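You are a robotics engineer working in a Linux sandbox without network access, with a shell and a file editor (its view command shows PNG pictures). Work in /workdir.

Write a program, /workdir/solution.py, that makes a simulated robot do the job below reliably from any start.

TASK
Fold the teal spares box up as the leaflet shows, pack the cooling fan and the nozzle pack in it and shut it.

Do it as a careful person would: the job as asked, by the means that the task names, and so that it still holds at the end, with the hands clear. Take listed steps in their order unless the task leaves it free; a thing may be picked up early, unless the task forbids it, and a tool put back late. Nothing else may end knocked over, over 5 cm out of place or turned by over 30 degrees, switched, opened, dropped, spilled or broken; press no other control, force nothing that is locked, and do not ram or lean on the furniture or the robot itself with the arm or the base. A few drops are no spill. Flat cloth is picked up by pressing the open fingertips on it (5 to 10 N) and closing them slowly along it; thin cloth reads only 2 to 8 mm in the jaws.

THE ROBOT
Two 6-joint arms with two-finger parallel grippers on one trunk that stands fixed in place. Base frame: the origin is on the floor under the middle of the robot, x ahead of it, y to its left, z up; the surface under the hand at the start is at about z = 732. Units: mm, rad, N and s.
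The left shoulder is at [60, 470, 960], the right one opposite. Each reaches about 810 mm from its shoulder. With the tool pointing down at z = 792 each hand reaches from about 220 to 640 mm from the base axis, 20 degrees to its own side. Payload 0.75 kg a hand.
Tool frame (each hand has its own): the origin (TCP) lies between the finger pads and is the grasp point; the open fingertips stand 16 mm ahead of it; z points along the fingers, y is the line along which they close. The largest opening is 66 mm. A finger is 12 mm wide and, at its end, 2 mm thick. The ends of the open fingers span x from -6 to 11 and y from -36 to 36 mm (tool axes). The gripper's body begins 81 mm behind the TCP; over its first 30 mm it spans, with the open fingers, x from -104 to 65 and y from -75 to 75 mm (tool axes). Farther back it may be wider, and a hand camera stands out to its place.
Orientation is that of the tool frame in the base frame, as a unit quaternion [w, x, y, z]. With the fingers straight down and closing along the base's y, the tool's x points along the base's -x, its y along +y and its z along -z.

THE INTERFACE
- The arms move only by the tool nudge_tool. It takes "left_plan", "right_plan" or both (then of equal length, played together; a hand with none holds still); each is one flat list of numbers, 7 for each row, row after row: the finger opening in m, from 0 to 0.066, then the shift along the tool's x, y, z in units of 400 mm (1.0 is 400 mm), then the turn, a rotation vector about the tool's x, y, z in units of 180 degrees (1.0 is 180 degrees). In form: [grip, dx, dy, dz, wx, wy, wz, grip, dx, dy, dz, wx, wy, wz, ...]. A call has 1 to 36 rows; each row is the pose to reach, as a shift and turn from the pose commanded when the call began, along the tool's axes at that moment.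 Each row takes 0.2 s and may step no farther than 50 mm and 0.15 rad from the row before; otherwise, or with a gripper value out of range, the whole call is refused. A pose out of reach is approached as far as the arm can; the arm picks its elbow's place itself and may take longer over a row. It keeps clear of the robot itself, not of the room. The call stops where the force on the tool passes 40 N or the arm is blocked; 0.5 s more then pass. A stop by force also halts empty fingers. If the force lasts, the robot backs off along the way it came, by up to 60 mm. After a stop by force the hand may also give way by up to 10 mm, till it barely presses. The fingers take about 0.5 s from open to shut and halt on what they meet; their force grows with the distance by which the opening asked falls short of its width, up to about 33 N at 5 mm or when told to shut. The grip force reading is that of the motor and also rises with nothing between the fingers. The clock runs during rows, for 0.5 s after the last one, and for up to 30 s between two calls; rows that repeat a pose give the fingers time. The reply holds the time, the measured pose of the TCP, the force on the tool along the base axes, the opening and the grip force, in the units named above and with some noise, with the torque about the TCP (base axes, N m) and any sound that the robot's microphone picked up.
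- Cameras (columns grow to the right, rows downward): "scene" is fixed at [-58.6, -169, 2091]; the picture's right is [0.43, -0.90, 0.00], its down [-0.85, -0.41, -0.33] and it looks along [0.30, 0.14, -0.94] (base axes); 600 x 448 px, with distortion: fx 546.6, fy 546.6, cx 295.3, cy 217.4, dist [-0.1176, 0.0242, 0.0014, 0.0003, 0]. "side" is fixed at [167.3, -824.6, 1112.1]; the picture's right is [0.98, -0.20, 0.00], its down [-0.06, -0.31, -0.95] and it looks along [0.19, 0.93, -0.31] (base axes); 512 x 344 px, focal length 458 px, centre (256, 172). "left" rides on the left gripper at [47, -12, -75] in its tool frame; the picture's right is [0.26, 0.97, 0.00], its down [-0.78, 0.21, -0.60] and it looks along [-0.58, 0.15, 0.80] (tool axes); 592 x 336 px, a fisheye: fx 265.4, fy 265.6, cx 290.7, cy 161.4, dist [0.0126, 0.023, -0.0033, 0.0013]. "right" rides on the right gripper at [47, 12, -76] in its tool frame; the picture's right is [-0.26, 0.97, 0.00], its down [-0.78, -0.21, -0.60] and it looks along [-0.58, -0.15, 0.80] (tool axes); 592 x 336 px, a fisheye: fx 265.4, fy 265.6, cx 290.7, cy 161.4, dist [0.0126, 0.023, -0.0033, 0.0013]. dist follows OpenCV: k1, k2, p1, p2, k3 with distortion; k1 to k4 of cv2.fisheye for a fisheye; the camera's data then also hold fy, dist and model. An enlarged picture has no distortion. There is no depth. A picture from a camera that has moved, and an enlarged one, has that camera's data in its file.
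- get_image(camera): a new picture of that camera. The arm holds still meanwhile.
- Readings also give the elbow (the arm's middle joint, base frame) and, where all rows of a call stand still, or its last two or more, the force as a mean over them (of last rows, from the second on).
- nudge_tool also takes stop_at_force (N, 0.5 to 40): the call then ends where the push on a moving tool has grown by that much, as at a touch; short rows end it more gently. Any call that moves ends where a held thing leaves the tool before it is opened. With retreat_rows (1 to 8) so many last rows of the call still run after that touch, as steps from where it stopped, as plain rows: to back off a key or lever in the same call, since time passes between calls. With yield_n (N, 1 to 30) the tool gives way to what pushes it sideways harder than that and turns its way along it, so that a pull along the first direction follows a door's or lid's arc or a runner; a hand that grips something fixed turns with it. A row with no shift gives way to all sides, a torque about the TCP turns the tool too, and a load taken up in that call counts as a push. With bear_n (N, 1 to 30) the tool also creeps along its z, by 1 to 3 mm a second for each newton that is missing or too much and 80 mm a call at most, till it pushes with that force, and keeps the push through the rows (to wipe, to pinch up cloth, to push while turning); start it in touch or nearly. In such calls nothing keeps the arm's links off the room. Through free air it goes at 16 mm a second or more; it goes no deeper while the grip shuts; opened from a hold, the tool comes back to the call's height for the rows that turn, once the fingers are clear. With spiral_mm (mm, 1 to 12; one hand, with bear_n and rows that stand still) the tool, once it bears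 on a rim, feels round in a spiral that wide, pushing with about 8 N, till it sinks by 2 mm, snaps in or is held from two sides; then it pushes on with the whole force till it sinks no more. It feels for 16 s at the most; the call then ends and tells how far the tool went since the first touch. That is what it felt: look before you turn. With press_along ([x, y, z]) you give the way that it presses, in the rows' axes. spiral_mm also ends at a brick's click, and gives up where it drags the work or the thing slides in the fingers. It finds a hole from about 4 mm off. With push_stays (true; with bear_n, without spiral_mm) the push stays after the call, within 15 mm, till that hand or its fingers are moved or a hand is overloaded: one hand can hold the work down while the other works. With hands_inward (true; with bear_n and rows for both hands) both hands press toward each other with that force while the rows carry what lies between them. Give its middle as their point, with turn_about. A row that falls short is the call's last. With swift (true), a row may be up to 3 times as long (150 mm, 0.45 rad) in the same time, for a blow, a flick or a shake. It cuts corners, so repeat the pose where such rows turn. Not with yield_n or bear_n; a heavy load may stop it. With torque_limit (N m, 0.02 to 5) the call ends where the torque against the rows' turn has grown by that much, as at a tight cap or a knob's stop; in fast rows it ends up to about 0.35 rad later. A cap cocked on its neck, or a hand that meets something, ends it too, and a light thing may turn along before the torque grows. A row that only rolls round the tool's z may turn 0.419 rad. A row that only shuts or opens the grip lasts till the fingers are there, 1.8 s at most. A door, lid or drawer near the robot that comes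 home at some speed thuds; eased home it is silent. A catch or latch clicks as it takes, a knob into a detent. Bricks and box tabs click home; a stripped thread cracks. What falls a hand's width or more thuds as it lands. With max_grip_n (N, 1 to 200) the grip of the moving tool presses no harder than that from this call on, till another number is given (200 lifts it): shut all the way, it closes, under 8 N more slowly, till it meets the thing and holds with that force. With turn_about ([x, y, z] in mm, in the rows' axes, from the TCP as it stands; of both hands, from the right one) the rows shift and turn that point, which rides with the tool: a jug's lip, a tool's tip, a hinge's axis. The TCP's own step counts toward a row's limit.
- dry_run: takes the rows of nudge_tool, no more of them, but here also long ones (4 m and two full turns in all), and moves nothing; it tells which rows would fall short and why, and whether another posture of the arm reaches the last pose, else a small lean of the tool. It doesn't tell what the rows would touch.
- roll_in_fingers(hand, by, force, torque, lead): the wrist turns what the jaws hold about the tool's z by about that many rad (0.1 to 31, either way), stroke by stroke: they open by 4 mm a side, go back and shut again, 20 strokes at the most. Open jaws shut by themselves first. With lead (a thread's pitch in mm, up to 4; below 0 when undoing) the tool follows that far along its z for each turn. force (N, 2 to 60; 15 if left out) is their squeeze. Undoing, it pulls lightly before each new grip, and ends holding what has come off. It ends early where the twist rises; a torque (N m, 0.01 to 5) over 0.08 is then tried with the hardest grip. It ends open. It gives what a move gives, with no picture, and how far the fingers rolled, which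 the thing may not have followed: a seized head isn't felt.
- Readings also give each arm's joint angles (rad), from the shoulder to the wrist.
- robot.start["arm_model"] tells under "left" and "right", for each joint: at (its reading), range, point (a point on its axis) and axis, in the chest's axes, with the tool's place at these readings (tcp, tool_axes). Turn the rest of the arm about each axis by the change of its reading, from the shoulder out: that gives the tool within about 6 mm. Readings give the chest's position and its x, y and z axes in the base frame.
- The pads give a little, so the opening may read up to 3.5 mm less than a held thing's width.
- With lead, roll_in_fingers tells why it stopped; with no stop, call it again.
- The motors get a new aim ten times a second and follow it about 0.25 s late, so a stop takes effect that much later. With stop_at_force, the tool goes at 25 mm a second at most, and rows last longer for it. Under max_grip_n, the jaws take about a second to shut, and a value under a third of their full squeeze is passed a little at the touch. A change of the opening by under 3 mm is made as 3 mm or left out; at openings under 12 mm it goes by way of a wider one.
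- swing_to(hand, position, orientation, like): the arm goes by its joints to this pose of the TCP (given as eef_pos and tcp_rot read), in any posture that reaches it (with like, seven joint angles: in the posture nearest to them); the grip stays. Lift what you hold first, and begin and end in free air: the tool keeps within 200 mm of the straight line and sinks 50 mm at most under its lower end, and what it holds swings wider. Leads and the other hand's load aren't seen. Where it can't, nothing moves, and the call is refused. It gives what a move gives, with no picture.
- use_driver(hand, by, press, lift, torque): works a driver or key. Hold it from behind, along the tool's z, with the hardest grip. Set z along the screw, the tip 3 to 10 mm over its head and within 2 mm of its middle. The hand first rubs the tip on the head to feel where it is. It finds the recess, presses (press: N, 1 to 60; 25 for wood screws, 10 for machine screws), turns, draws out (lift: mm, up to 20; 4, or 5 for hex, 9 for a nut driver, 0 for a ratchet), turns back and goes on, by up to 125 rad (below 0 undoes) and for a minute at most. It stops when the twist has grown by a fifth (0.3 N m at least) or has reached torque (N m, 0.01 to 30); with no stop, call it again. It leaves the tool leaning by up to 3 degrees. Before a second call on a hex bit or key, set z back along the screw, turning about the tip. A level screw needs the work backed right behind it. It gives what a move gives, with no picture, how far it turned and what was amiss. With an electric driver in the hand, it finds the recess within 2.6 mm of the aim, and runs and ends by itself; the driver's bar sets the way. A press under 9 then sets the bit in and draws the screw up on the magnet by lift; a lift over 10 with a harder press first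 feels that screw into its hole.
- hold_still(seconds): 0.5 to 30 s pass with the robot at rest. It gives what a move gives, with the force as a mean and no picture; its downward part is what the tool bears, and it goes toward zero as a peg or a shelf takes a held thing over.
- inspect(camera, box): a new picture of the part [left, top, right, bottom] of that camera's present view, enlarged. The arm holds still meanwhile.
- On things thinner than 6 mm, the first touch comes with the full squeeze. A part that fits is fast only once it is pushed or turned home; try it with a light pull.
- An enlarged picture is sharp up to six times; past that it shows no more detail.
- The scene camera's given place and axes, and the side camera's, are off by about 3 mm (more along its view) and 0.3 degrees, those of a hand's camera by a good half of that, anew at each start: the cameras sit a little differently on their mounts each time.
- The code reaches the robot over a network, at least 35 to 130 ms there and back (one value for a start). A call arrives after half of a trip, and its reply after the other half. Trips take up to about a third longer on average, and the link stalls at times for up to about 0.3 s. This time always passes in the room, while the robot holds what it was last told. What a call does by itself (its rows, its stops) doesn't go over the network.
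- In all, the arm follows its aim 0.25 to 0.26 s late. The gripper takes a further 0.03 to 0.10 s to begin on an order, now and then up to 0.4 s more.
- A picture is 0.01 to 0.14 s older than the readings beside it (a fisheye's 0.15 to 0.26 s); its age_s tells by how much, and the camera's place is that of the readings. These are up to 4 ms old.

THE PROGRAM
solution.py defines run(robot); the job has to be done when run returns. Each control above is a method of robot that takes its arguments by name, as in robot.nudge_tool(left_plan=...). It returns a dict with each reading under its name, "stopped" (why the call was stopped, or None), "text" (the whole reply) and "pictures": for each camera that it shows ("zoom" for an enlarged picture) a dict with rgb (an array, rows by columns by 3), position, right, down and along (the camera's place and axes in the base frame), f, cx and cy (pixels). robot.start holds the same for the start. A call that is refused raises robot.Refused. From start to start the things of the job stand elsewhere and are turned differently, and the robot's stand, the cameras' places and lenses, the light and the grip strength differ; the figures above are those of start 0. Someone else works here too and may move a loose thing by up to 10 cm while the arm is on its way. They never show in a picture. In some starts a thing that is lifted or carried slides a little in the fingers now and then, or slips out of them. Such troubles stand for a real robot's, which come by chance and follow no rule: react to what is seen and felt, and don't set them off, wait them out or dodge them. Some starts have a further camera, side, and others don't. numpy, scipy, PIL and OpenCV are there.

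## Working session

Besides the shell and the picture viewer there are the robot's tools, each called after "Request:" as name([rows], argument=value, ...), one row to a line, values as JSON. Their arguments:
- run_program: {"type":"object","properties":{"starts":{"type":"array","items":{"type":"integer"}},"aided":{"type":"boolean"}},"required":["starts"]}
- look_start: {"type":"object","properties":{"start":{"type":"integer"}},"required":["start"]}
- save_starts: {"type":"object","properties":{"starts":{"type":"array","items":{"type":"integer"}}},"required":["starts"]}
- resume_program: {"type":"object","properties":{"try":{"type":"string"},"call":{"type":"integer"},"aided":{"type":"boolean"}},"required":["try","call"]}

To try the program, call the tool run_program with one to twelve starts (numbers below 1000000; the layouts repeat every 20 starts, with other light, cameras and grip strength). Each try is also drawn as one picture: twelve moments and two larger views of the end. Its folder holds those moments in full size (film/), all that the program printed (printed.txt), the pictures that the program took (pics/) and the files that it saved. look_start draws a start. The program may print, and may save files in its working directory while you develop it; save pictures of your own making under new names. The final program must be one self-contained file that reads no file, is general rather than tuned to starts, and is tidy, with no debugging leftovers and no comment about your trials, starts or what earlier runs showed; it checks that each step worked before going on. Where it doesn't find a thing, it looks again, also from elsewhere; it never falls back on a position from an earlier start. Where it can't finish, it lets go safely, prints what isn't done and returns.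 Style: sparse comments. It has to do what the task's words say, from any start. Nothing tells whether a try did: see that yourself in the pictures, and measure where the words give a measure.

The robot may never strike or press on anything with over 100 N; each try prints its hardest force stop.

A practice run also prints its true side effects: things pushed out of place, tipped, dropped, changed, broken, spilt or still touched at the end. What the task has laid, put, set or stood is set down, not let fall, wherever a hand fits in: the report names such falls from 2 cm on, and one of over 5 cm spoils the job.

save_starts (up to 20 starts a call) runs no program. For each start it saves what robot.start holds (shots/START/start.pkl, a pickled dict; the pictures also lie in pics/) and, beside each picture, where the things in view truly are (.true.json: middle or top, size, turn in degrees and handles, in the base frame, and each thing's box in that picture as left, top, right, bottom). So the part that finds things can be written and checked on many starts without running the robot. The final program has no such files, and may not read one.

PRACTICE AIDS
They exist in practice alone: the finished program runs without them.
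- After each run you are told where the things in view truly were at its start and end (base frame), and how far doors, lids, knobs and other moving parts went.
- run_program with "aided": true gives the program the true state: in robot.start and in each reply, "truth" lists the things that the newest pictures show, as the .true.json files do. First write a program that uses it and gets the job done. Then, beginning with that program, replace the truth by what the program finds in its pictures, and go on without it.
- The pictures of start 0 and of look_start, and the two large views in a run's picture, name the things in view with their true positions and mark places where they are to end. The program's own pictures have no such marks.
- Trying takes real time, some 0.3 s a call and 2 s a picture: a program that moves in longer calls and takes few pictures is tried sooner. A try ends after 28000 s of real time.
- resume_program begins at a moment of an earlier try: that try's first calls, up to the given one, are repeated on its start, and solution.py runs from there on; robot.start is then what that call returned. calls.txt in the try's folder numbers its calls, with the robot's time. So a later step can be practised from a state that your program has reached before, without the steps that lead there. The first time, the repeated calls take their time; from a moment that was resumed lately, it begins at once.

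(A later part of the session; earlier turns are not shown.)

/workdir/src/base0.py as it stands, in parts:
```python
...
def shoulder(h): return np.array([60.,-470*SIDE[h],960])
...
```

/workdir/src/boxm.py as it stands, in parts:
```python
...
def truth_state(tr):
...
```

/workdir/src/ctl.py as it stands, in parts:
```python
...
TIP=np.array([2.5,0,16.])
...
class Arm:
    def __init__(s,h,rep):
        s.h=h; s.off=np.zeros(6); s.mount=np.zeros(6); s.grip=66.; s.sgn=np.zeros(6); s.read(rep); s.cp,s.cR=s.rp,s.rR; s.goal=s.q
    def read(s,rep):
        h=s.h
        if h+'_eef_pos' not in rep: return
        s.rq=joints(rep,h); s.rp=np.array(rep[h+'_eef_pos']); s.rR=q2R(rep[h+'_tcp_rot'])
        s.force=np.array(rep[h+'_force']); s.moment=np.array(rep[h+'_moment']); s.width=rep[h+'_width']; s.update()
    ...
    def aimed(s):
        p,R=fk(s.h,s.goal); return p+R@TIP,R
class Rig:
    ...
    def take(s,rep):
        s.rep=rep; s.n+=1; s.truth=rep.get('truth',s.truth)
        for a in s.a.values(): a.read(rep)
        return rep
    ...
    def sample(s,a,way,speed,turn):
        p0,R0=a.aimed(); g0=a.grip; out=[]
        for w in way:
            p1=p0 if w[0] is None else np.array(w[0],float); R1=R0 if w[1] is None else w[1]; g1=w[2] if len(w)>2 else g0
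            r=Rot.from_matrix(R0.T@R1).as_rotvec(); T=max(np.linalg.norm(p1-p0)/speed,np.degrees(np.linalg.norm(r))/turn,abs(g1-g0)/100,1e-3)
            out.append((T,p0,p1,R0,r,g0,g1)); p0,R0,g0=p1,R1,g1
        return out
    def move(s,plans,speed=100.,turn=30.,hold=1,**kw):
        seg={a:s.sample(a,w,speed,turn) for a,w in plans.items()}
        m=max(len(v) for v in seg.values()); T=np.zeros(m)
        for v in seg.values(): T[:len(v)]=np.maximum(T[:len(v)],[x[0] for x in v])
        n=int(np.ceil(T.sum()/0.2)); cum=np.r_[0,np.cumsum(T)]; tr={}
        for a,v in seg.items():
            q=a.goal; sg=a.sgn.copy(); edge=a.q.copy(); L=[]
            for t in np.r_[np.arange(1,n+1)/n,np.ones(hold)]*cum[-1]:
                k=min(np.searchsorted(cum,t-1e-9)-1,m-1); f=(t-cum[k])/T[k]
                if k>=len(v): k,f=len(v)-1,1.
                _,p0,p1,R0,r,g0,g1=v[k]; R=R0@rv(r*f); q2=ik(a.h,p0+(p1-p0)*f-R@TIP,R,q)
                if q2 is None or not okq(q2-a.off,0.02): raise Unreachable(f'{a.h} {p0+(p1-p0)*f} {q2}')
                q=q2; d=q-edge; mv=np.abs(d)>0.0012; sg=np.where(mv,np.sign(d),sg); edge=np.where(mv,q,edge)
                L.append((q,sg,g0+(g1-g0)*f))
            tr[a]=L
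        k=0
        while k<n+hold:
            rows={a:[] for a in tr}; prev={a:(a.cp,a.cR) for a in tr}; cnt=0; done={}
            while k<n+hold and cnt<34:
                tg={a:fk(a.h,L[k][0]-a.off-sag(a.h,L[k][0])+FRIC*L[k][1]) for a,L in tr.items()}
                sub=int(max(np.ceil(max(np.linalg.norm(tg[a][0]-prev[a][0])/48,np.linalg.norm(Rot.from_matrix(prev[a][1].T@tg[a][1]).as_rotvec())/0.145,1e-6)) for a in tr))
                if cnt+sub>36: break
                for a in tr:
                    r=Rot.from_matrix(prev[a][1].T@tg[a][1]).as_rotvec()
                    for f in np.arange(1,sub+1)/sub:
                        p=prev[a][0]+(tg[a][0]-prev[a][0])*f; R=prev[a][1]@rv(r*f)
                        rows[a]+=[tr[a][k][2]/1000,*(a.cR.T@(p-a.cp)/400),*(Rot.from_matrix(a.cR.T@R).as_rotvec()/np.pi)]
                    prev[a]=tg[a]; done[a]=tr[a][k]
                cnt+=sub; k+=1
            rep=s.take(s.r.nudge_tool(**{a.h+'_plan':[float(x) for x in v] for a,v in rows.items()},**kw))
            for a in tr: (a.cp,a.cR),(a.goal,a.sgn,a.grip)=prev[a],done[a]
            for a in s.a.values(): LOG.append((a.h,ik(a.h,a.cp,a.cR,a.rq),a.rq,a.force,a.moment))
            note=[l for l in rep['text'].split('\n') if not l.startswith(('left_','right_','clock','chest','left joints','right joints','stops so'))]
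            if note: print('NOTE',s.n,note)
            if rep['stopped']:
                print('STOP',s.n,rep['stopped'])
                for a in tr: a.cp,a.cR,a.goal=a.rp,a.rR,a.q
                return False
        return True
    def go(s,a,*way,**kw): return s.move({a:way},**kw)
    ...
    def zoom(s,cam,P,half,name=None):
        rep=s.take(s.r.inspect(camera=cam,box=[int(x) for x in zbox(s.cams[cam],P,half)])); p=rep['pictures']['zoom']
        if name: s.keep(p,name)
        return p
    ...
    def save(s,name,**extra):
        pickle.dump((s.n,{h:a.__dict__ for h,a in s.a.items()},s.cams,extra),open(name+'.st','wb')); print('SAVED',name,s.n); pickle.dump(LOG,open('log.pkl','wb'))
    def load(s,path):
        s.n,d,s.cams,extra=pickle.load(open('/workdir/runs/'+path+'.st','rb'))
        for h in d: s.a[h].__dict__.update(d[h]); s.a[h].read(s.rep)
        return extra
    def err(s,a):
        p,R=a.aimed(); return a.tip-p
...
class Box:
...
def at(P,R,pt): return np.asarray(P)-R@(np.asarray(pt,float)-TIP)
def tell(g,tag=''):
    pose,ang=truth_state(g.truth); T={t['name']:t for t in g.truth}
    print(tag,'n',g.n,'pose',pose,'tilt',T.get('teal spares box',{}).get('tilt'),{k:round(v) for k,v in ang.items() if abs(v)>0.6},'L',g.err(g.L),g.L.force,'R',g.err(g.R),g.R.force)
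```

View /workdir/v/a.png

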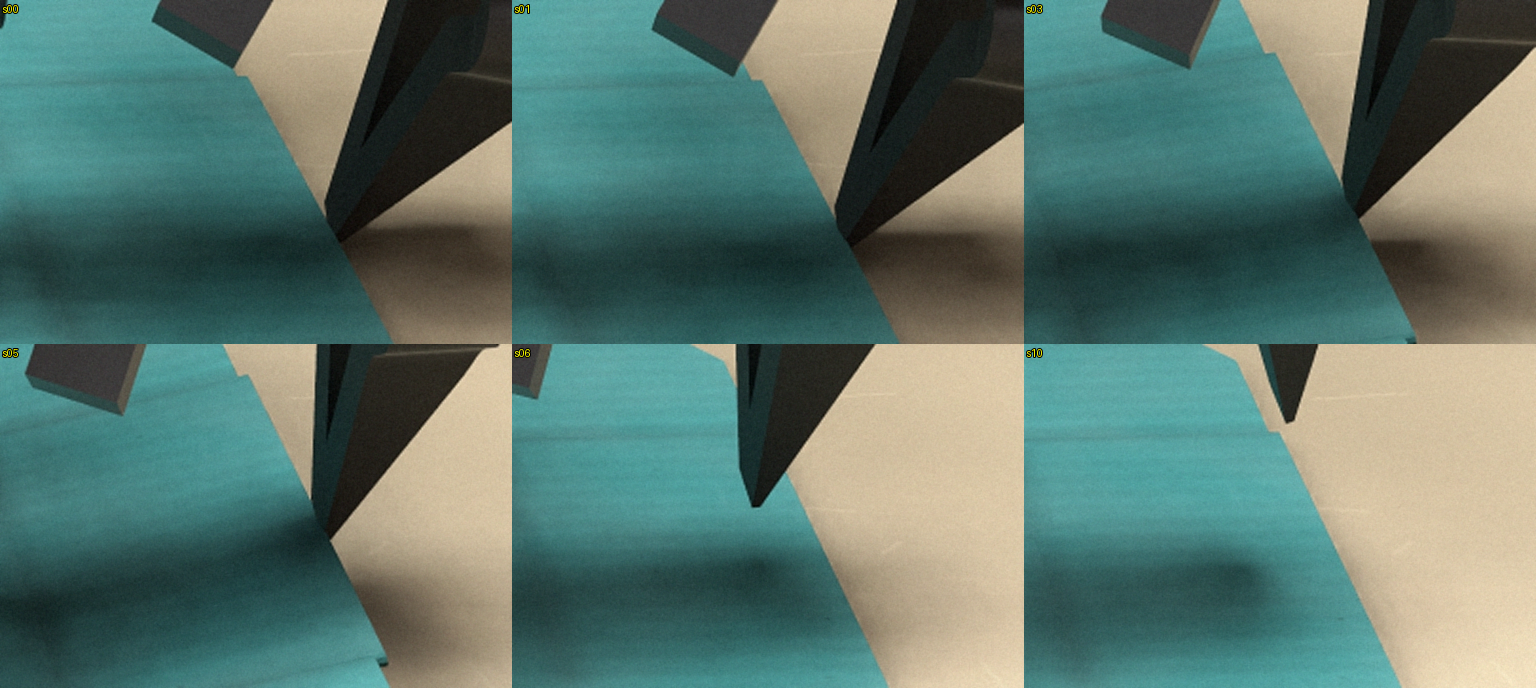

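```bash
cd /workdir; python3 - <<'EOF'
s=open('src/ctl.py').read()
s=s.replace("LOG=[]\n",'''LOG=[]
STIFF=np.array([170,420,230,25,52,10.])
def give(h,q,F,pt):
    p,R,e,w,Fm=fk(h,q,True); s=SIDE[h]; sh=shoulder(h); A=rz(s*q[0])
    axes=np.array([[0,0,s],A[:,1],A[:,1],s*Fm[:,0],(Fm@rx(s*q[3]))[:,1],s*R[:,2]])
    return np.cross(axes,p+R@pt-np.array([sh,sh,e,w,w,w]))@F/1000/STIFF
''')
s=s.replace("s.sgn=np.zeros(6); s.read(rep)","s.sgn=np.zeros(6); s.F=np.zeros(3); s.pt=TIP; s.read(rep)")
s=s.replace("p0,R0=a.aimed(); g0=a.grip; out=[]","p0,R0=a.aimed(); g0=a.grip; F0=a.F; out=[]")
s=s.replace("g1=w[2] if len(w)>2 else g0\n","g1=w[2] if len(w)>2 and w[2] is not None else g0; F1=np.array(w[3],float) if len(w)>3 else np.zeros(3)\n")
s=s.replace("abs(g1-g0)/100,1e-3)","abs(g1-g0)/100,np.linalg.norm(F1-F0)/25,1e-3)")
s=s.replace("out.append((T,p0,p1,R0,r,g0,g1)); p0,R0,g0=p1,R1,g1","out.append((T,p0,p1,R0,r,g0,g1,F0,F1)); p0,R0,g0,F0=p1,R1,g1,F1")
s=s.replace("_,p0,p1,R0,r,g0,g1=v[k]","_,p0,p1,R0,r,g0,g1,F0,F1=v[k]")
s=s.replace("edge=a.q.copy(); L=[]","edge=a.q+give(a.h,q,a.F,a.pt); L=[]")
s=s.replace("q=q2; d=q-edge; mv=np.abs(d)>0.0012; sg=np.where(mv,np.sign(d),sg); edge=np.where(mv,q,edge)\n                L.append((q,sg,g0+(g1-g0)*f))",
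 "q=q2; F=F0+(F1-F0)*f; qv=q+give(a.h,q,F,a.pt); d=qv-edge; mv=np.abs(d)>0.0012; sg=np.where(mv,np.sign(d),sg); edge=np.where(mv,qv,edge)\n                L.append((q,sg,g0+(g1-g0)*f,F,qv))")
s=s.replace("fk(a.h,L[k][0]-a.off-sag","fk(a.h,L[k][4]-a.off-sag")
s=s.replace("(a.goal,a.sgn,a.grip)=prev[a],done[a]","(a.goal,a.sgn,a.grip,a.F)=prev[a],done[a][:4]")
s=s.replace("a.cp,a.cR,a.goal=a.rp,a.rR,a.q","a.cp,a.cR,a.goal,a.F=a.rp,a.rR,a.q,np.zeros(3)")
open('src/ctl.py','w').write(s)
EOF
cat > solution.py <<'EOF'
import sys; sys.path.insert(0,'/workdir/src')
from ctl import *
def run(robot):
    g=Rig(robot); B=Box(g.load('006_start12/cal')['pose']); L,R=g.L,g.R
    RL=aim(B.yaw+90+25,55); P=at(B.P(35,-10,4),RL,(7.5,0,16))
    g.go(L,(P+[0,0,30],RL,60),speed=150)
    g.go(L,(P,RL,60),speed=40,hold=2)
    g.go(L,(P,RL,60,[0,0,-15]),speed=20); tell(g,'hold')
    g.zoom('scene',B.P(-113,0,0),100,'z0')
    for ramp,fol,N,top in [(-8,0.5,8,25),(0,0.5,12,25),(-20,0.5,12,25),(-8,0.0,12,25),(-8,0.5,5,25)]:
        B=Box(truth_state(g.truth)[0]); U=B.M[:,0]; Z=np.array([0,0,1.])
        RR=lambda a: Rot.from_rotvec(B.M@[0,np.radians(a),0]).as_matrix()@aim(B.yaw-90,65)
        R0=RR(ramp)
        sy=-np.sign(R0[:,1]@B.M[:,0]); pt=np.array((7.5,sy*33,16)); R.pt=pt
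        P=at(B.P(-144,0,2),R0,pt)
        g.go(R,(P+[0,0,25],R0,66),speed=150)
        g.go(R,(P,R0,66),(P,R0,66,-2*Z),speed=40)
        g.go(R,(at(B.P(-139.4,0,1.5),R0,pt),R0,66,-1*Z+N*U),speed=20); tell(g,f'push {ramp} {fol} {N}'); print(B.M.T@(R.p+R.R@pt-B.c))
        def way(a):
            c,s=np.cos(np.radians(a)),np.sin(np.radians(a)); Ra=RR(ramp+a*fol)
            return (at(B.P(-86.5-53*c,0,1.5+53*s),Ra,pt),Ra,66,N*(U*c-Z*s)+min(a/10,2)*(Z*c+U*s))
        g.go(R,*[way(a) for a in np.linspace(0,top,6)],speed=40,hold=0); tell(g,'top'); print(B.M.T@(R.p+R.R@pt-B.c))
        g.go(R,(at(B.P(-160,0,30),R0,pt),R0,66),speed=80); tell(g,'rel')
        if truth_state(g.truth)[1]['lside']>3: break
    g.save('lift',pose=[*B.c[:2],B.yaw])
EOF
```

```text
(no output)
```

Request:
resume_program(try="006_start12", call=28, aided=true)

```text
start 12: the program ran to its end; ended at 65 s after 14 calls; force stops 0; side effects: spares box is still touched; picture: runs/010_start12/film.png
truly, at the start (base frame, mm): teal spares box middle [383.0, 12.0, 733.0], turned 166.0 degrees; cooling fan middle [305.0, 317.0, 742.0], turned -106.0 degrees; teal spares box inside top [382.0, 11.0, 735.0], turned 166.0 degrees; nozzle pack middle [529.0, -314.0, 741.0], turned -128.0 degrees; teal spares box right front ear middle [297.0, 135.0, 733.0], turned to -0.0 degrees (shut 90.0, open 0.0); teal spares box front wall middle [407.0, 108.0, 733.0], turned to -0.0 degrees (shut 90.0, open 0.0); teal spares box wall top middle [414.0, 137.0, 733.0], turned to -0.0 degrees (shut 90.0, open 0.0); teal spares box back wall middle [358.0, -83.0, 733.0], turned to -0.0 degrees (shut 90.0, open 0.0); teal spares box inner wall middle [421.0, 165.0, 733.0], turned to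 -0.0 degrees (shut 90.0, open 0.0); teal spares box lid middle [336.0, -173.0, 733.0], turned to -0.0 degrees (shut 90.0, open 0.0); teal spares box right side middle [273.0, 40.0, 733.0], turned to -0.0 degrees (shut 90.0, open 0.0); teal spares box right back ear middle [249.0, -54.0, 733.0], turned to 0.0 degrees (shut 90.0, open 0.0); teal spares box right lid wing middle [236.0, -151.0, 733.0], turned to 0.0 degrees (shut 90.0, open 0.0); teal spares box left back ear middle [468.0, -110.0, 733.0], turned to 0.0 degrees (shut 90.0, open 0.0); teal spares box left lid wing middle [434.0, -201.0, 733.0], turned to 0.0 degrees (shut 90.0, open 0.0); teal spares box lid flap middle [314.0, -259.0, 733.0], turned to 0.0 degrees (shut 90.0, open 0.0)
truly, at the end (base frame, mm): teal spares box middle [377.0, 12.0, 733.0], turned 164.0 degrees; cooling fan middle [305.0, 317.0, 742.0], turned -106.0 degrees; teal spares box inside top [376.0, 11.0, 735.0], turned 164.0 degrees; nozzle pack middle [529.0, -314.0, 741.0], turned -128.0 degrees; teal spares box left side middle [485.0, -19.0, 736.0], turned to 6.4 degrees (shut 90.0, open 0.0); teal spares box right side middle [268.0, 44.0, 733.0], turned to 0.1 degrees (shut 90.0, open 0.0); teal spares box front wall middle [404.0, 107.0, 734.0], turned to 0.0 degrees (shut 90.0, open 0.0); teal spares box left front ear middle [512.0, 74.0, 736.0], turned to 0.0 degrees (shut 90.0, open 0.0); teal spares box left back ear middle [457.0, -113.0, 736.0], turned to 0.0 degrees (shut 90.0, open 0.0); teal spares box right front ear middle [296.0, 138.0, 734.0], turned to 0.0 degrees (shut 90.0, open 0.0); teal spares box wall top middle [413.0, 135.0, 734.0], turned to -0.0 degrees (shut 90.0, open 0.0); teal spares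 box back wall middle [349.0, -82.0, 733.0], turned to 0.0 degrees (shut 90.0, open 0.0); teal spares box right back ear middle [241.0, -49.0, 734.0], turned to 0.0 degrees (shut 90.0, open 0.0); teal spares box inner wall middle [421.0, 164.0, 734.0], turned to -0.0 degrees (shut 90.0, open 0.0); teal spares box left lid wing middle [420.0, -203.0, 734.0], turned to 0.0 degrees (shut 90.0, open 0.0); teal spares box lid middle [323.0, -171.0, 734.0], turned to -0.0 degrees (shut 90.0, open 0.0)
truly, parts that move: teal spares box right front ear turns from 90 (shut) to 0 (open) degrees: -0 at the start, -0 to -0 on the way, 0 at the end; teal spares box front wall turns from 90 (shut) to 0 (open) degrees: -0 at the start, -0 to -0 on the way, 0 at the end; teal spares box wall top turns from 90 (shut) to 0 (open) degrees: -0 at the start, -0 to -0 on the way, -0 at the end; teal spares box back wall turns from 90 (shut) to 0 (open) degrees: -0 at the start, -0 to 0.1 on the way, 0 at the end; teal spares box inner wall turns from 90 (shut) to 0 (open) degrees: -0 at the start, -0 to -0 on the way, -0 at the end; teal spares box lid turns from 90 (shut) to 0 (open) degrees: -0 at the start, -0 to -0 on the way, -0 at the end; teal spares box right side turns from 90 (shut) to 0 (open) degrees: -0 at the start, -0 to 0.1 on the way, 0.1 at the end; teal spares box right back ear turns from 90 (shut) to 0 (open) degrees: 0 at the start, 0 to 0 on the way, 0 at the end
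hold n 31 pose [382.4  13.1 165.8] tilt 0 {} L [-1.3  1.  -1.3] [ 3.2 -8.1 13.3] R [ 0.2 -1.2  2.5] [ 1.4  1.8 -1.2]
push -8 0.5 8 n 35 pose [380.9  13.9 165.4] tilt 0 {} L [-2.9  2.1 -1.4] [-1.  -1.8 16.8] R [-2.1 -0.9  0.8] [15.5  2.6 -3.4]
[-137.4    1.5    1.6]
top n 36 pose [379.4  13.  164.6] tilt 0 {'lside': 18} L [-4.   1.7 -1.2] [-2.2 -0.4 17.6] R [-2.  -3.7 -4.7] [15.9  3.8 -3.2]
[-133.4    4.6   18.1]
rel n 37 pose [379.2  13.1 164.5] tilt 0 {'lside': 3} L [-3.9  1.9 -1.3] [ 0.1 -5.3 15.3] R [ 1.1 -0.6  0.9] [-7.9 -6.1  1.7]
push 0 0.5 12 n 40 pose [377.4  12.7 163.9] tilt 0 {'lside': 4} L [-5.7  1.7 -1.5] [-4.   2.1 20.2] R [-3.2 -2.8  3.9] [20.1  1.5 -2.6]
[-136.9    3.9    4.5]
top n 41 pose [376.7  12.3 163.5] tilt 0 {'lside': 23} L [-6.2  1.8 -1.5] [-3.4  1.5 19.5] R [-3.  -4.2 -1.8] [17.   2.6 -1.8]
[-132.8    5.5   20.8]
rel n 42 pose [376.8  12.5 163.6] tilt 0 {'lside': 6} L [-6.2  1.9 -1.5] [-0.1 -2.8 16.5] R [-0.2  0.5  0.9] [-5.9 -4.6  1.4]
SAVED lift 42
```

```bash
cd /workdir; cat > solution.py <<'EOF'
import sys; sys.path.insert(0,'/workdir/src')
from ctl import *
def run(robot):
    g=Rig(robot); g.load('010_start12/lift'); L,R=g.L,g.R
    g.zoom('scene',L.tip+[100,0,0],100)
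    B=Box(truth_state(g.truth)[0]); U=B.M[:,0]; Z=np.array([0,0,1.])
    RR=lambda a: Rot.from_rotvec(B.M@[0,np.radians(a),0]).as_matrix()@aim(B.yaw-90,60)
    R0=RR(-20); pt=R.pt
    g.go(R,(at(B.P(-146,15,2),R0,pt),R0,66),speed=40)
    def way(a,dz=7):
        c,s=np.cos(np.radians(a)),np.sin(np.radians(a)); b=-20+10*min(a/90,1); Ra=RR(b); 
        d=np.array([np.sin(np.radians(-b)),0,-np.cos(np.radians(b))]) if a+(-b)<90 else np.array([c,0,-s])
        E=np.array([-86.5-53*c-1.5*s,15,1.5+53*s-1.5*c])+d*dz
        return (at(B.P(*E),Ra,pt),Ra,66,2*(Z*c+U*s))
    cur=6
    for top in (30,45,60,90,105,115):
        g.go(R,*[way(a,min(8,3+a/5)) for a in np.linspace(cur,top,6)],speed=30); tell(g,f'top {top}')
        if top==60:
            g.take(robot.hold_still(seconds=10)); tell(g,'held')
        cur=max(5,top-30)
        g.go(R,*[way(a,min(8,3+a/5)) for a in np.linspace(top,cur,4)],speed=30); tell(g,'  rel')
        if top in(60,105):
            g.take(robot.hold_still(seconds=10)); tell(g,'  waited')
    g.zoom('side',B.P(-50,0,50),170,'z1')
    g.save('side',pose=[*B.c[:2],B.yaw])
EOF
```

```text
(no output)
```

Request:
resume_program(try="010_start12", call=42, aided=true)

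```text
start 12: the program ran to its end; ended at 122 s after 18 calls; force stops 0; side effects: spares box is still touched; spares box left side is still touched; picture: runs/011_start12/film.png
truly, at the start (base frame, mm): teal spares box middle [383.0, 12.0, 733.0], turned 166.0 degrees; cooling fan middle [305.0, 317.0, 742.0], turned -106.0 degrees; teal spares box inside top [382.0, 11.0, 735.0], turned 166.0 degrees; nozzle pack middle [529.0, -314.0, 741.0], turned -128.0 degrees; teal spares box right front ear middle [297.0, 135.0, 733.0], turned to -0.0 degrees (shut 90.0, open 0.0); teal spares box front wall middle [407.0, 108.0, 733.0], turned to -0.0 degrees (shut 90.0, open 0.0); teal spares box wall top middle [414.0, 137.0, 733.0], turned to -0.0 degrees (shut 90.0, open 0.0); teal spares box back wall middle [358.0, -83.0, 733.0], turned to -0.0 degrees (shut 90.0, open 0.0); teal spares box inner wall middle [421.0, 165.0, 733.0], turned to -0.0 degrees (shut 90.0, open 0.0); teal spares box lid middle [336.0, -173.0, 733.0], turned to -0.0 degrees (shut 90.0, open 0.0); teal spares box right side middle [273.0, 40.0, 733.0], turned to -0.0 degrees (shut 90.0, open 0.0); teal spares box right back ear middle [249.0, -54.0, 733.0], turned to 0.0 degrees (shut 90.0, open 0.0); teal spares box right lid wing middle [236.0, -151.0, 733.0], turned to 0.0 degrees (shut 90.0, open 0.0); teal spares box left back ear middle [468.0, -110.0, 733.0], turned to 0.0 degrees (shut 90.0, open 0.0); teal spares box left lid wing middle [434.0, -201.0, 733.0], turned to 0.0 degrees (shut 90.0, open 0.0); teal spares box lid flap middle [314.0, -259.0, 733.0], turned to 0.0 degrees (shut 90.0, open 0.0)
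truly, at the end (base frame, mm): teal spares box middle [377.0, 13.0, 733.0], turned 164.0 degrees; cooling fan middle [305.0, 317.0, 742.0], turned -106.0 degrees; teal spares box inside top [376.0, 11.0, 735.0], turned 164.0 degrees; nozzle pack middle [529.0, -314.0, 741.0], turned -128.0 degrees; teal spares box left side middle [461.0, -12.0, 760.0], turned to 87.4 degrees (shut 90.0, open 0.0); teal spares box right side middle [268.0, 45.0, 734.0], turned to 0.1 degrees (shut 90.0, open 0.0); teal spares box front wall middle [404.0, 107.0, 734.0], turned to 0.0 degrees (shut 90.0, open 0.0); teal spares box left back ear middle [433.0, -105.0, 760.0], turned to 0.0 degrees (shut 90.0, open 0.0); teal spares box right front ear middle [296.0, 138.0, 734.0], turned to 0.0 degrees (shut 90.0, open 0.0); teal spares box wall top middle [413.0, 136.0, 734.0], turned to -0.0 degrees (shut 90.0, open 0.0); teal spares box back wall middle [349.0, -81.0, 733.0], turned to 0.0 degrees (shut 90.0, open 0.0); teal spares box left front ear middle [488.0, 82.0, 760.0], turned to -0.0 degrees (shut 90.0, open 0.0); teal spares box right back ear middle [241.0, -49.0, 734.0], turned to 0.1 degrees (shut 90.0, open 0.0); teal spares box inner wall middle [421.0, 164.0, 734.0], turned to -0.0 degrees (shut 90.0, open 0.0); teal spares box left lid wing middle [420.0, -202.0, 734.0], turned to 0.0 degrees (shut 90.0, open 0.0); teal spares box lid middle [323.0, -171.0, 734.0], turned to -0.0 degrees (shut 90.0, open 0.0)
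truly, parts that move: teal spares box right front ear turns from 90 (shut) to 0 (open) degrees: -0 at the start, -0 to -0 on the way, 0 at the end; teal spares box front wall turns from 90 (shut) to 0 (open) degrees: -0 at the start, -0 to -0 on the way, 0 at the end; teal spares box wall top turns from 90 (shut) to 0 (open) degrees: -0 at the start, -0 to -0 on the way, -0 at the end; teal spares box back wall turns from 90 (shut) to 0 (open) degrees: -0 at the start, -0 to 0.1 on the way, 0 at the end; teal spares box inner wall turns from 90 (shut) to 0 (open) degrees: -0 at the start, -0 to -0 on the way, -0 at the end; teal spares box lid turns from 90 (shut) to 0 (open) degrees: -0 at the start, -0 to -0 on the way, -0 at the end; teal spares box right side turns from 90 (shut) to 0 (open) degrees: -0 at the start, -0 to 0.1 on the way, 0.1 at the end; teal spares box right back ear turns from 90 (shut) to 0 (open) degrees: 0 at the start, 0 to 0.1 on the way, 0.1 at the end
top 30 n 45 pose [376.8  12.5 163.6] tilt 0 {'lside': 22} L [-6.2  1.7 -1.2] [-3.2 -1.7 16.3] R [ 4.3 -0.9 -0.6] [11.8  5.5 -5.2]
  rel n 46 pose [376.7  12.5 163.6] tilt 0 {'lside': 8} L [-6.1  1.8 -1.2] [-1.6 -2.7 15.5] R [1.4 1.7 3.5] [-6.  -4.3  2.1]
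top 45 n 47 pose [376.7  12.5 163.6] tilt 0 {'lside': 38} L [-6.2  1.8 -1.2] [-1.8 -1.9 16.6] R [ 3.4 -2.6 -1.5] [10.3  4.5 -4.2]
  rel n 48 pose [376.7  12.5 163.6] tilt 0 {'lside': 16} L [-6.1  1.9 -1.2] [-0.9 -2.5 15.3] R [0.7 2.  3.3] [-6.2 -5.3  1.1]
top 60 n 49 pose [376.7  12.5 163.6] tilt 0 {'lside': 56} L [-6.2  1.9 -1.2] [-2.9 -2.4 16.6] R [ 2.8 -1.8  1.3] [10.4  4.5 -2.6]
held n 50 pose [376.7  12.6 163.6] tilt 0 {'lside': 59} L [-6.2  2.  -1.2] [-2.7 -1.3 16.8] R [ 0.8 -1.2  2.6] [ 5.   2.4 -3.2]
  rel n 51 pose [376.7  12.6 163.6] tilt 0 {'lside': 33} L [-6.2  2.  -1.2] [-1.6 -2.3 16.2] R [-1.4  1.2  3. ] [-5.2 -3.2  1.8]
  waited n 52 pose [376.8  12.7 163.6] tilt 0 {'lside': 32} L [-6.1  2.1 -1.2] [-2.2 -1.4 16.5] R [-0.3  1.5  2.9] [-1.8 -2.2  1. ]
top 90 n 53 pose [376.7  12.7 163.6] tilt 0 {'lside': 89} L [-6.2  2.1 -1.2] [-2.8 -1.2 17.3] R [-0.1 -1.3 -1.8] [ 8.7  4.5 -4. ]
  rel n 54 pose [376.8  12.6 163.6] tilt 0 {'lside': 62} L [-6.1  2.1 -1.2] [-2.8 -0.8 15.6] R [-1.8  2.   0.4] [-4.9 -5.   1. ]
top 105 n 55 pose [376.8  12.7 163.6] tilt 0 {'lside': 104} L [-6.2  2.1 -1.2] [-3.3 -0.9 17. ] R [ 0.9 -2.5 -2.9] [ 8.4  4.1 -1.7]
  rel n 56 pose [376.8  12.7 163.6] tilt 0 {'lside': 78} L [-6.1  2.2 -1.2] [-2.6 -1.  16.6] R [-3.   0.3 -1.1] [-4.8 -4.3  1.2]
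  waited n 57 pose [376.9  12.8 163.7] tilt 0 {'lside': 76} L [-6.1  2.2 -1.2] [-3.1 -1.3 16.1] R [-2.   0.5 -1. ] [ 0.4 -3.3  0.8]
top 115 n 58 pose [376.9  12.8 163.7] tilt 0 {'lside': 113} L [-6.1  2.2 -1.2] [-2.4 -0.1 17.1] R [ 1.7 -3.2 -2.1] [ 7.4  4.9 -3. ]
  rel n 59 pose [376.8  12.8 163.7] tilt 0 {'lside': 87} L [-6.4  2.2 -1.3] [-3.3 -0.9 15.3] R [-1.7  1.   0.2] [-3.  -4.8  1.5]
SAVED side 60
```

```bash
cd /workdir; cat > solution.py <<'EOF'
import sys; sys.path.insert(0,'/workdir/src')
from ctl import *
def run(robot):
    g=Rig(robot); g.load('010_start12/lift'); L,R=g.L,g.R
    g.zoom('scene',L.tip+[100,0,0],100)
    B=Box(truth_state(g.truth)[0]); U=B.M[:,0]; Z=np.array([0,0,1.])
    RR=lambda a: Rot.from_rotvec(B.M@[0,np.radians(a),0]).as_matrix()@aim(B.yaw-90,60)
    R0=RR(-20); pt=R.pt
    def t2(tag): print(tag,g.rep['clock'],truth_state(g.truth)[1]['lside'],R.force@B.M, g.err(R)@B.M)
    g.go(R,(at(B.P(-146,25,2),R0,pt),R0,66),speed=40)
    def way(a,dz=7,F=2):
        c,s=np.cos(np.radians(a)),np.sin(np.radians(a)); b=-20+10*min(a/90,1); Ra=RR(b); 
        d=np.array([np.sin(np.radians(-b)),0,-np.cos(np.radians(b))]) if a+(-b)<90 else np.array([c,0,-s])
        E=np.array([-86.5-53*c-1.5*s,25,1.5+53*s-1.5*c])+d*dz
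        return (at(B.P(*E),Ra,pt),Ra,66 if a<100 else max(20,66-(a-100)*1.5),F*(Z*c+U*s))
    cur=6
    for top in (35,60,90,115,130,145):
        W=[way(a,min(8,3+a/5)) for a in np.linspace(cur,top,8)]
        W=[(w[0]+w[1]@[0,np.sign(pt[1])*(33-w[2]/2),0],)+w[1:] for w in W]
        g.go(R,*W,speed=30); t2(f'top {top}')
        if top in (60,115):
            g.take(robot.hold_still(seconds=8)); t2('held')
        cur=max(5,top-55)
        W=[way(a,min(8,3+a/5),0) for a in np.linspace(top,cur,6)]
        W=[(w[0]+w[1]@[0,np.sign(pt[1])*(33-w[2]/2),0],)+w[1:] for w in W]
        g.go(R,*W,speed=60); t2('  rel')
        for k in (1,3,10):
            g.take(robot.hold_still(seconds=k)); t2('  waited')
    g.zoom('side',B.P(-50,0,50),170,'z1')
    g.save('side',pose=[*B.c[:2],B.yaw])
EOF
```

```text
(no output)
```

Request:
resume_program(try="010_start12", call=42, aided=true)

```text
start 12: the program ran to its end; ended at 205 s after 35 calls; force stops 0; side effects: spares box is still touched; spares box left side is still touched; picture: runs/012_start12/film.png
truly, at the start (base frame, mm): teal spares box middle [383.0, 12.0, 733.0], turned 166.0 degrees; cooling fan middle [305.0, 317.0, 742.0], turned -106.0 degrees; teal spares box inside top [382.0, 11.0, 735.0], turned 166.0 degrees; nozzle pack middle [529.0, -314.0, 741.0], turned -128.0 degrees; teal spares box right front ear middle [297.0, 135.0, 733.0], turned to -0.0 degrees (shut 90.0, open 0.0); teal spares box front wall middle [407.0, 108.0, 733.0], turned to -0.0 degrees (shut 90.0, open 0.0); teal spares box wall top middle [414.0, 137.0, 733.0], turned to -0.0 degrees (shut 90.0, open 0.0); teal spares box back wall middle [358.0, -83.0, 733.0], turned to -0.0 degrees (shut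 90.0, open 0.0); teal spares box inner wall middle [421.0, 165.0, 733.0], turned to -0.0 degrees (shut 90.0, open 0.0); teal spares box lid middle [336.0, -173.0, 733.0], turned to -0.0 degrees (shut 90.0, open 0.0); teal spares box right side middle [273.0, 40.0, 733.0], turned to -0.0 degrees (shut 90.0, open 0.0); teal spares box right back ear middle [249.0, -54.0, 733.0], turned to 0.0 degrees (shut 90.0, open 0.0); teal spares box right lid wing middle [236.0, -151.0, 733.0], turned to 0.0 degrees (shut 90.0, open 0.0); teal spares box left back ear middle [468.0, -110.0, 733.0], turned to 0.0 degrees (shut 90.0, open 0.0); teal spares box left lid wing middle [434.0, -201.0, 733.0], turned to 0.0 degrees (shut 90.0, open 0.0); teal spares box lid flap middle [314.0, -259.0, 733.0], turned to 0.0 degrees (shut 90.0, open 0.0)
truly, at the end (base frame, mm): teal spares box middle [377.0, 13.0, 733.0], turned 164.0 degrees; cooling fan middle [305.0, 317.0, 742.0], turned -106.0 degrees; teal spares box inside top [376.0, 11.0, 735.0], turned 164.0 degrees; nozzle pack middle [529.0, -314.0, 741.0], turned -128.0 degrees; teal spares box left side middle [461.0, -12.0, 760.0], turned to 87.0 degrees (shut 90.0, open 0.0); teal spares box right side middle [268.0, 45.0, 734.0], turned to 0.1 degrees (shut 90.0, open 0.0); teal spares box left back ear middle [434.0, -106.0, 760.0], turned to -1.3 degrees (shut 90.0, open 0.0); teal spares box front wall middle [405.0, 107.0, 734.0], turned to 0.0 degrees (shut 90.0, open 0.0); teal spares box right front ear middle [296.0, 139.0, 734.0], turned to 0.0 degrees (shut 90.0, open 0.0); teal spares box back wall middle [349.0, -81.0, 733.0], turned to 0.0 degrees (shut 90.0, open 0.0); teal spares box wall top middle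 [413.0, 136.0, 734.0], turned to -0.0 degrees (shut 90.0, open 0.0); teal spares box left front ear middle [489.0, 82.0, 760.0], turned to -1.3 degrees (shut 90.0, open 0.0); teal spares box right back ear middle [241.0, -49.0, 734.0], turned to 0.1 degrees (shut 90.0, open 0.0); teal spares box inner wall middle [422.0, 164.0, 734.0], turned to -0.0 degrees (shut 90.0, open 0.0); teal spares box left lid wing middle [420.0, -202.0, 734.0], turned to 0.0 degrees (shut 90.0, open 0.0); teal spares box lid middle [323.0, -170.0, 734.0], turned to -0.0 degrees (shut 90.0, open 0.0)
truly, parts that move: teal spares box right front ear turns from 90 (shut) to 0 (open) degrees: -0 at the start, -0 to -0 on the way, 0 at the end; teal spares box front wall turns from 90 (shut) to 0 (open) degrees: -0 at the start, -0 to -0 on the way, 0 at the end; teal spares box wall top turns from 90 (shut) to 0 (open) degrees: -0 at the start, -0 to -0 on the way, -0 at the end; teal spares box back wall turns from 90 (shut) to 0 (open) degrees: -0 at the start, -0 to 0.1 on the way, 0 at the end; teal spares box inner wall turns from 90 (shut) to 0 (open) degrees: -0 at the start, -0 to -0 on the way, -0 at the end; teal spares box lid turns from 90 (shut) to 0 (open) degrees: -0 at the start, -0 to -0 on the way, -0 at the end; teal spares box right side turns from 90 (shut) to 0 (open) degrees: -0 at the start, -0 to 0.1 on the way, 0.1 at the end; teal spares box right back ear turns from 90 (shut) to 0 (open) degrees: 0 at the start, 0 to 0.1 on the way, 0.1 at the end
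top 35 69.0 27.5 [-9.7 -8.1 -5.3] [-4.5  0.4 -0.3]
  rel 70.4 10.0 [4.7 6.  3. ] [-0.9  0.7  1. ]
  waited 72.0 10.0 [4.4 5.  2.4] [-1.2  0.6  1. ]
  waited 75.5 10.0 [3.5 4.1 2. ] [-1.6  0.5  0.7]
  waited 86.1 9.9 [2.2 4.6 4.1] [-2.   0.2  0.7]
top 60 88.5 55.1 [-6.8 -6.6 -2.5] [-3.6  1.5  0.2]
held 97.1 57.5 [-5.2 -3.2 -3.4] [-1.9  1.4  1.4]
  rel 98.9 31.2 [4.5 5.2 2. ] [-1.  -0.2  0.8]
  waited 100.4 31.2 [4.2 5.2 1.8] [-1.2 -0.4  0.8]
  waited 104.0 31.2 [3.2 3.7 2.8] [-1.5 -0.4  0.9]
  waited 114.6 31.1 [2.7 5.  6. ] [-1.9 -0.5  0.8]
top 90 118.0 89.0 [-6.1 -7.5 -3.3] [-0.3  1.2 -1.9]
  rel 119.8 43.2 [2.2 5.6 1.1] [0.8 1.7 0.7]
  waited 121.4 43.2 [3.6 4.5 1.2] [0.6 1.5 0.9]
  waited 124.9 43.2 [3.9 3.2 2.2] [-0.   1.4  0.7]
  waited 135.5 43.2 [1.2 3.  1.1] [-0.4  1.3  0.1]
top 115 138.6 119.9 [-3.7  0.6  3.7] [ 2.   3.1 -3.9]
held 147.2 121.7 [-0.4  1.8  2.4] [ 2.9  3.1 -4.5]
  rel 149.0 70.9 [4.  4.9 1.2] [-0.4  0.8 -0.3]
  waited 150.6 70.9 [1.3 2.6 1.3] [-0.6  0.8 -0.3]
  waited 154.2 70.9 [2.2 2.7 0.3] [-0.8  0.5 -0.5]
  waited 164.8 70.9 [1.6 1.8 0.8] [-1.4  0.4 -1.3]
top 130 167.3 130.6 [1.2 4.5 3.4] [ 0.2  2.4 -0.1]
  rel 169.2 74.4 [4.  5.3 0.8] [-0.8  0.   0.7]
  waited 170.7 74.2 [3.3 4.5 0.4] [-1.  -0.1  0.9]
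  waited 174.3 73.7 [2.  3.5 0.4] [-1.4 -0.5  0.7]
  waited 184.9 73.1 [1.3 1.7 0.1] [-1.7 -0.8  0.1]
top 145 187.3 136.6 [-3.3  1.4  8. ] [-3.7 -0.   5.7]
  rel 189.1 88.6 [2.7 5.5 1.1] [-1.3 -0.2 -0.8]
  waited 190.6 88.2 [2.5 4.6 1. ] [-1.6 -0.4 -0.6]
  waited 194.2 87.6 [2.  3.4 0. ] [-2.  -0.6 -0.8]
  waited 204.8 87.0 [0.6 1.2 0.4] [-2.4 -0.8 -1.2]
SAVED side 77
```

```bash
cd /workdir; cat > solution.py <<'EOF'
import sys; sys.path.insert(0,'/workdir/src')
from ctl import *
def run(robot):
    g=Rig(robot); g.load('010_start12/lift'); L,R=g.L,g.R
    g.zoom('scene',L.tip+[100,0,0],100)
    B=Box(truth_state(g.truth)[0]); U=B.M[:,0]; Z=np.array([0,0,1.])
    RR=lambda a: Rot.from_rotvec(B.M@[0,np.radians(a),0]).as_matrix()@aim(B.yaw-90,70)
    R0=RR(-20); pt=R.pt
    ang=lambda: truth_state(g.truth)[1]['lside']
    g.go(R,(at(B.P(-146,35,2),R0,pt),R0,66),speed=40)
    def way(a,dz=7,F=2):
        c,s=np.cos(np.radians(a)),np.sin(np.radians(a)); b=-20+15*min(a/90,1); Ra=RR(b); 
        d=np.array([np.sin(np.radians(-b)),0,-np.cos(np.radians(b))]) if a+(-b)<90 else np.array([c,0,-s])
        E=np.array([-86.5-53*c-1.5*s,35,1.5+53*s-1.5*c])+d*dz
        return (at(B.P(*E),Ra,pt),Ra,66,F*(Z*c+U*s))
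    cur=6
    for top,hold in ((60,0),(60,8),(90,0),(90,0),(90,2),(90,8),(90,25),(120,0),(120,0),(120,8),(120,25)):
        g.go(R,*[way(a,min(8,3+a/5)) for a in np.linspace(cur,top,8)],speed=40); a0=ang()
        if hold: g.take(robot.hold_still(seconds=hold))
        a1=ang(); w=way(top); f=R.force@B.M
        cur=max(5,top*0.4-10)
        g.go(R,*[way(a,8,0) for a in np.linspace(top,cur,6)],speed=70); a2=ang()
        g.take(robot.hold_still(seconds=5)); print(top,hold,'reached',a0,a1,f,'released',a2,ang())
    g.zoom('side',B.P(-50,0,50),170,'z1')
    g.save('side',pose=[*B.c[:2],B.yaw])
EOF
```

```text
(no output)
```

Request:
resume_program(try="010_start12", call=42, aided=true)

```text
start 12: the program ran to its end; ended at 255 s after 42 calls; force stops 0; side effects: spares box is still touched; picture: runs/013_start12/film.png
truly, at the start (base frame, mm): teal spares box middle [383.0, 12.0, 733.0], turned 166.0 degrees; cooling fan middle [305.0, 317.0, 742.0], turned -106.0 degrees; teal spares box inside top [382.0, 11.0, 735.0], turned 166.0 degrees; nozzle pack middle [529.0, -314.0, 741.0], turned -128.0 degrees; teal spares box right front ear middle [297.0, 135.0, 733.0], turned to -0.0 degrees (shut 90.0, open 0.0); teal spares box front wall middle [407.0, 108.0, 733.0], turned to -0.0 degrees (shut 90.0, open 0.0); teal spares box wall top middle [414.0, 137.0, 733.0], turned to -0.0 degrees (shut 90.0, open 0.0); teal spares box back wall middle [358.0, -83.0, 733.0], turned to -0.0 degrees (shut 90.0, open 0.0); teal spares box inner wall middle [421.0, 165.0, 733.0], turned to -0.0 degrees (shut 90.0, open 0.0); teal spares box lid middle [336.0, -173.0, 733.0], turned to -0.0 degrees (shut 90.0, open 0.0); teal spares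 box right side middle [273.0, 40.0, 733.0], turned to -0.0 degrees (shut 90.0, open 0.0); teal spares box right back ear middle [249.0, -54.0, 733.0], turned to 0.0 degrees (shut 90.0, open 0.0); teal spares box right lid wing middle [236.0, -151.0, 733.0], turned to 0.0 degrees (shut 90.0, open 0.0); teal spares box left back ear middle [468.0, -110.0, 733.0], turned to 0.0 degrees (shut 90.0, open 0.0); teal spares box left lid wing middle [434.0, -201.0, 733.0], turned to 0.0 degrees (shut 90.0, open 0.0); teal spares box lid flap middle [314.0, -259.0, 733.0], turned to 0.0 degrees (shut 90.0, open 0.0)
truly, at the end (base frame, mm): teal spares box middle [377.0, 13.0, 733.0], turned 164.0 degrees; cooling fan middle [305.0, 317.0, 742.0], turned -106.0 degrees; teal spares box inside top [376.0, 12.0, 735.0], turned 164.0 degrees; nozzle pack middle [529.0, -314.0, 741.0], turned -128.0 degrees; teal spares box left side middle [468.0, -14.0, 759.0], turned to 70.9 degrees (shut 90.0, open 0.0); teal spares box left back ear middle [441.0, -107.0, 759.0], turned to 0.0 degrees (shut 90.0, open 0.0); teal spares box right side middle [268.0, 45.0, 734.0], turned to 0.1 degrees (shut 90.0, open 0.0); teal spares box front wall middle [405.0, 107.0, 734.0], turned to 0.0 degrees (shut 90.0, open 0.0); teal spares box right front ear middle [296.0, 139.0, 734.0], turned to 0.0 degrees (shut 90.0, open 0.0); teal spares box wall top middle [413.0, 136.0, 734.0], turned to -0.0 degrees (shut 90.0, open 0.0); teal spares box back wall middle [349.0, -81.0, 733.0], turned to 0.0 degrees (shut 90.0, open 0.0); teal spares box left front ear middle [496.0, 80.0, 759.0], turned to -0.0 degrees (shut 90.0, open 0.0); teal spares box right back ear middle [241.0, -48.0, 734.0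], turned to 0.1 degrees (shut 90.0, open 0.0); teal spares box inner wall middle [422.0, 164.0, 734.0], turned to -0.0 degrees (shut 90.0, open 0.0); teal spares box left lid wing middle [420.0, -202.0, 734.0], turned to -0.0 degrees (shut 90.0, open 0.0); teal spares box lid middle [323.0, -170.0, 734.0], turned to -0.0 degrees (shut 90.0, open 0.0)
truly, parts that move: teal spares box right front ear turns from 90 (shut) to 0 (open) degrees: -0 at the start, -0 to -0 on the way, 0 at the end; teal spares box front wall turns from 90 (shut) to 0 (open) degrees: -0 at the start, -0 to -0 on the way, 0 at the end; teal spares box wall top turns from 90 (shut) to 0 (open) degrees: -0 at the start, -0 to -0 on the way, -0 at the end; teal spares box back wall turns from 90 (shut) to 0 (open) degrees: -0 at the start, -0 to -0 on the way, 0 at the end; teal spares box inner wall turns from 90 (shut) to 0 (open) degrees: -0 at the start, -0 to -0 on the way, -0 at the end; teal spares box lid turns from 90 (shut) to 0 (open) degrees: -0 at the start, -0 to -0 on the way, -0 at the end; teal spares box right side turns from 90 (shut) to 0 (open) degrees: -0 at the start, -0 to 0.1 on the way, 0.1 at the end; teal spares box right back ear turns from 90 (shut) to 0 (open) degrees: 0 at the start, 0 to 0.1 on the way, 0.1 at the end
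60 0 reached 54.0 54.0 [-9.3 -7.2 -2.2] released 24.2 24.2
60 8 reached 57.8 60.0 [-5.2 -3.4 -3.1] released 32.8 32.8
90 0 reached 89.0 89.0 [-6.5 -8.5 -3.1] released 43.1 43.1
90 0 reached 90.7 90.7 [-6.  -6.6 -3.3] released 45.7 45.7
90 2 reached 89.9 90.3 [-6.2 -6.6 -3.2] released 49.9 49.9
90 8 reached 90.5 91.3 [-3.6 -4.3 -3.9] released 52.7 52.7
90 25 reached 89.7 90.7 [-3.2 -0.9 -2.7] released 52.7 52.7
120 0 reached 118.5 118.5 [-6.3 -6.1 -1.5] released 59.3 59.3
120 0 reached 118.9 118.9 [-6.5 -6.5 -1.6] released 62.4 62.4
120 8 reached 118.8 119.0 [-4.6 -3.8 -2.3] released 69.9 69.9
120 25 reached 120.0 119.4 [-3.1 -1.9 -0.8] released 70.9 70.9
SAVED side 84
```

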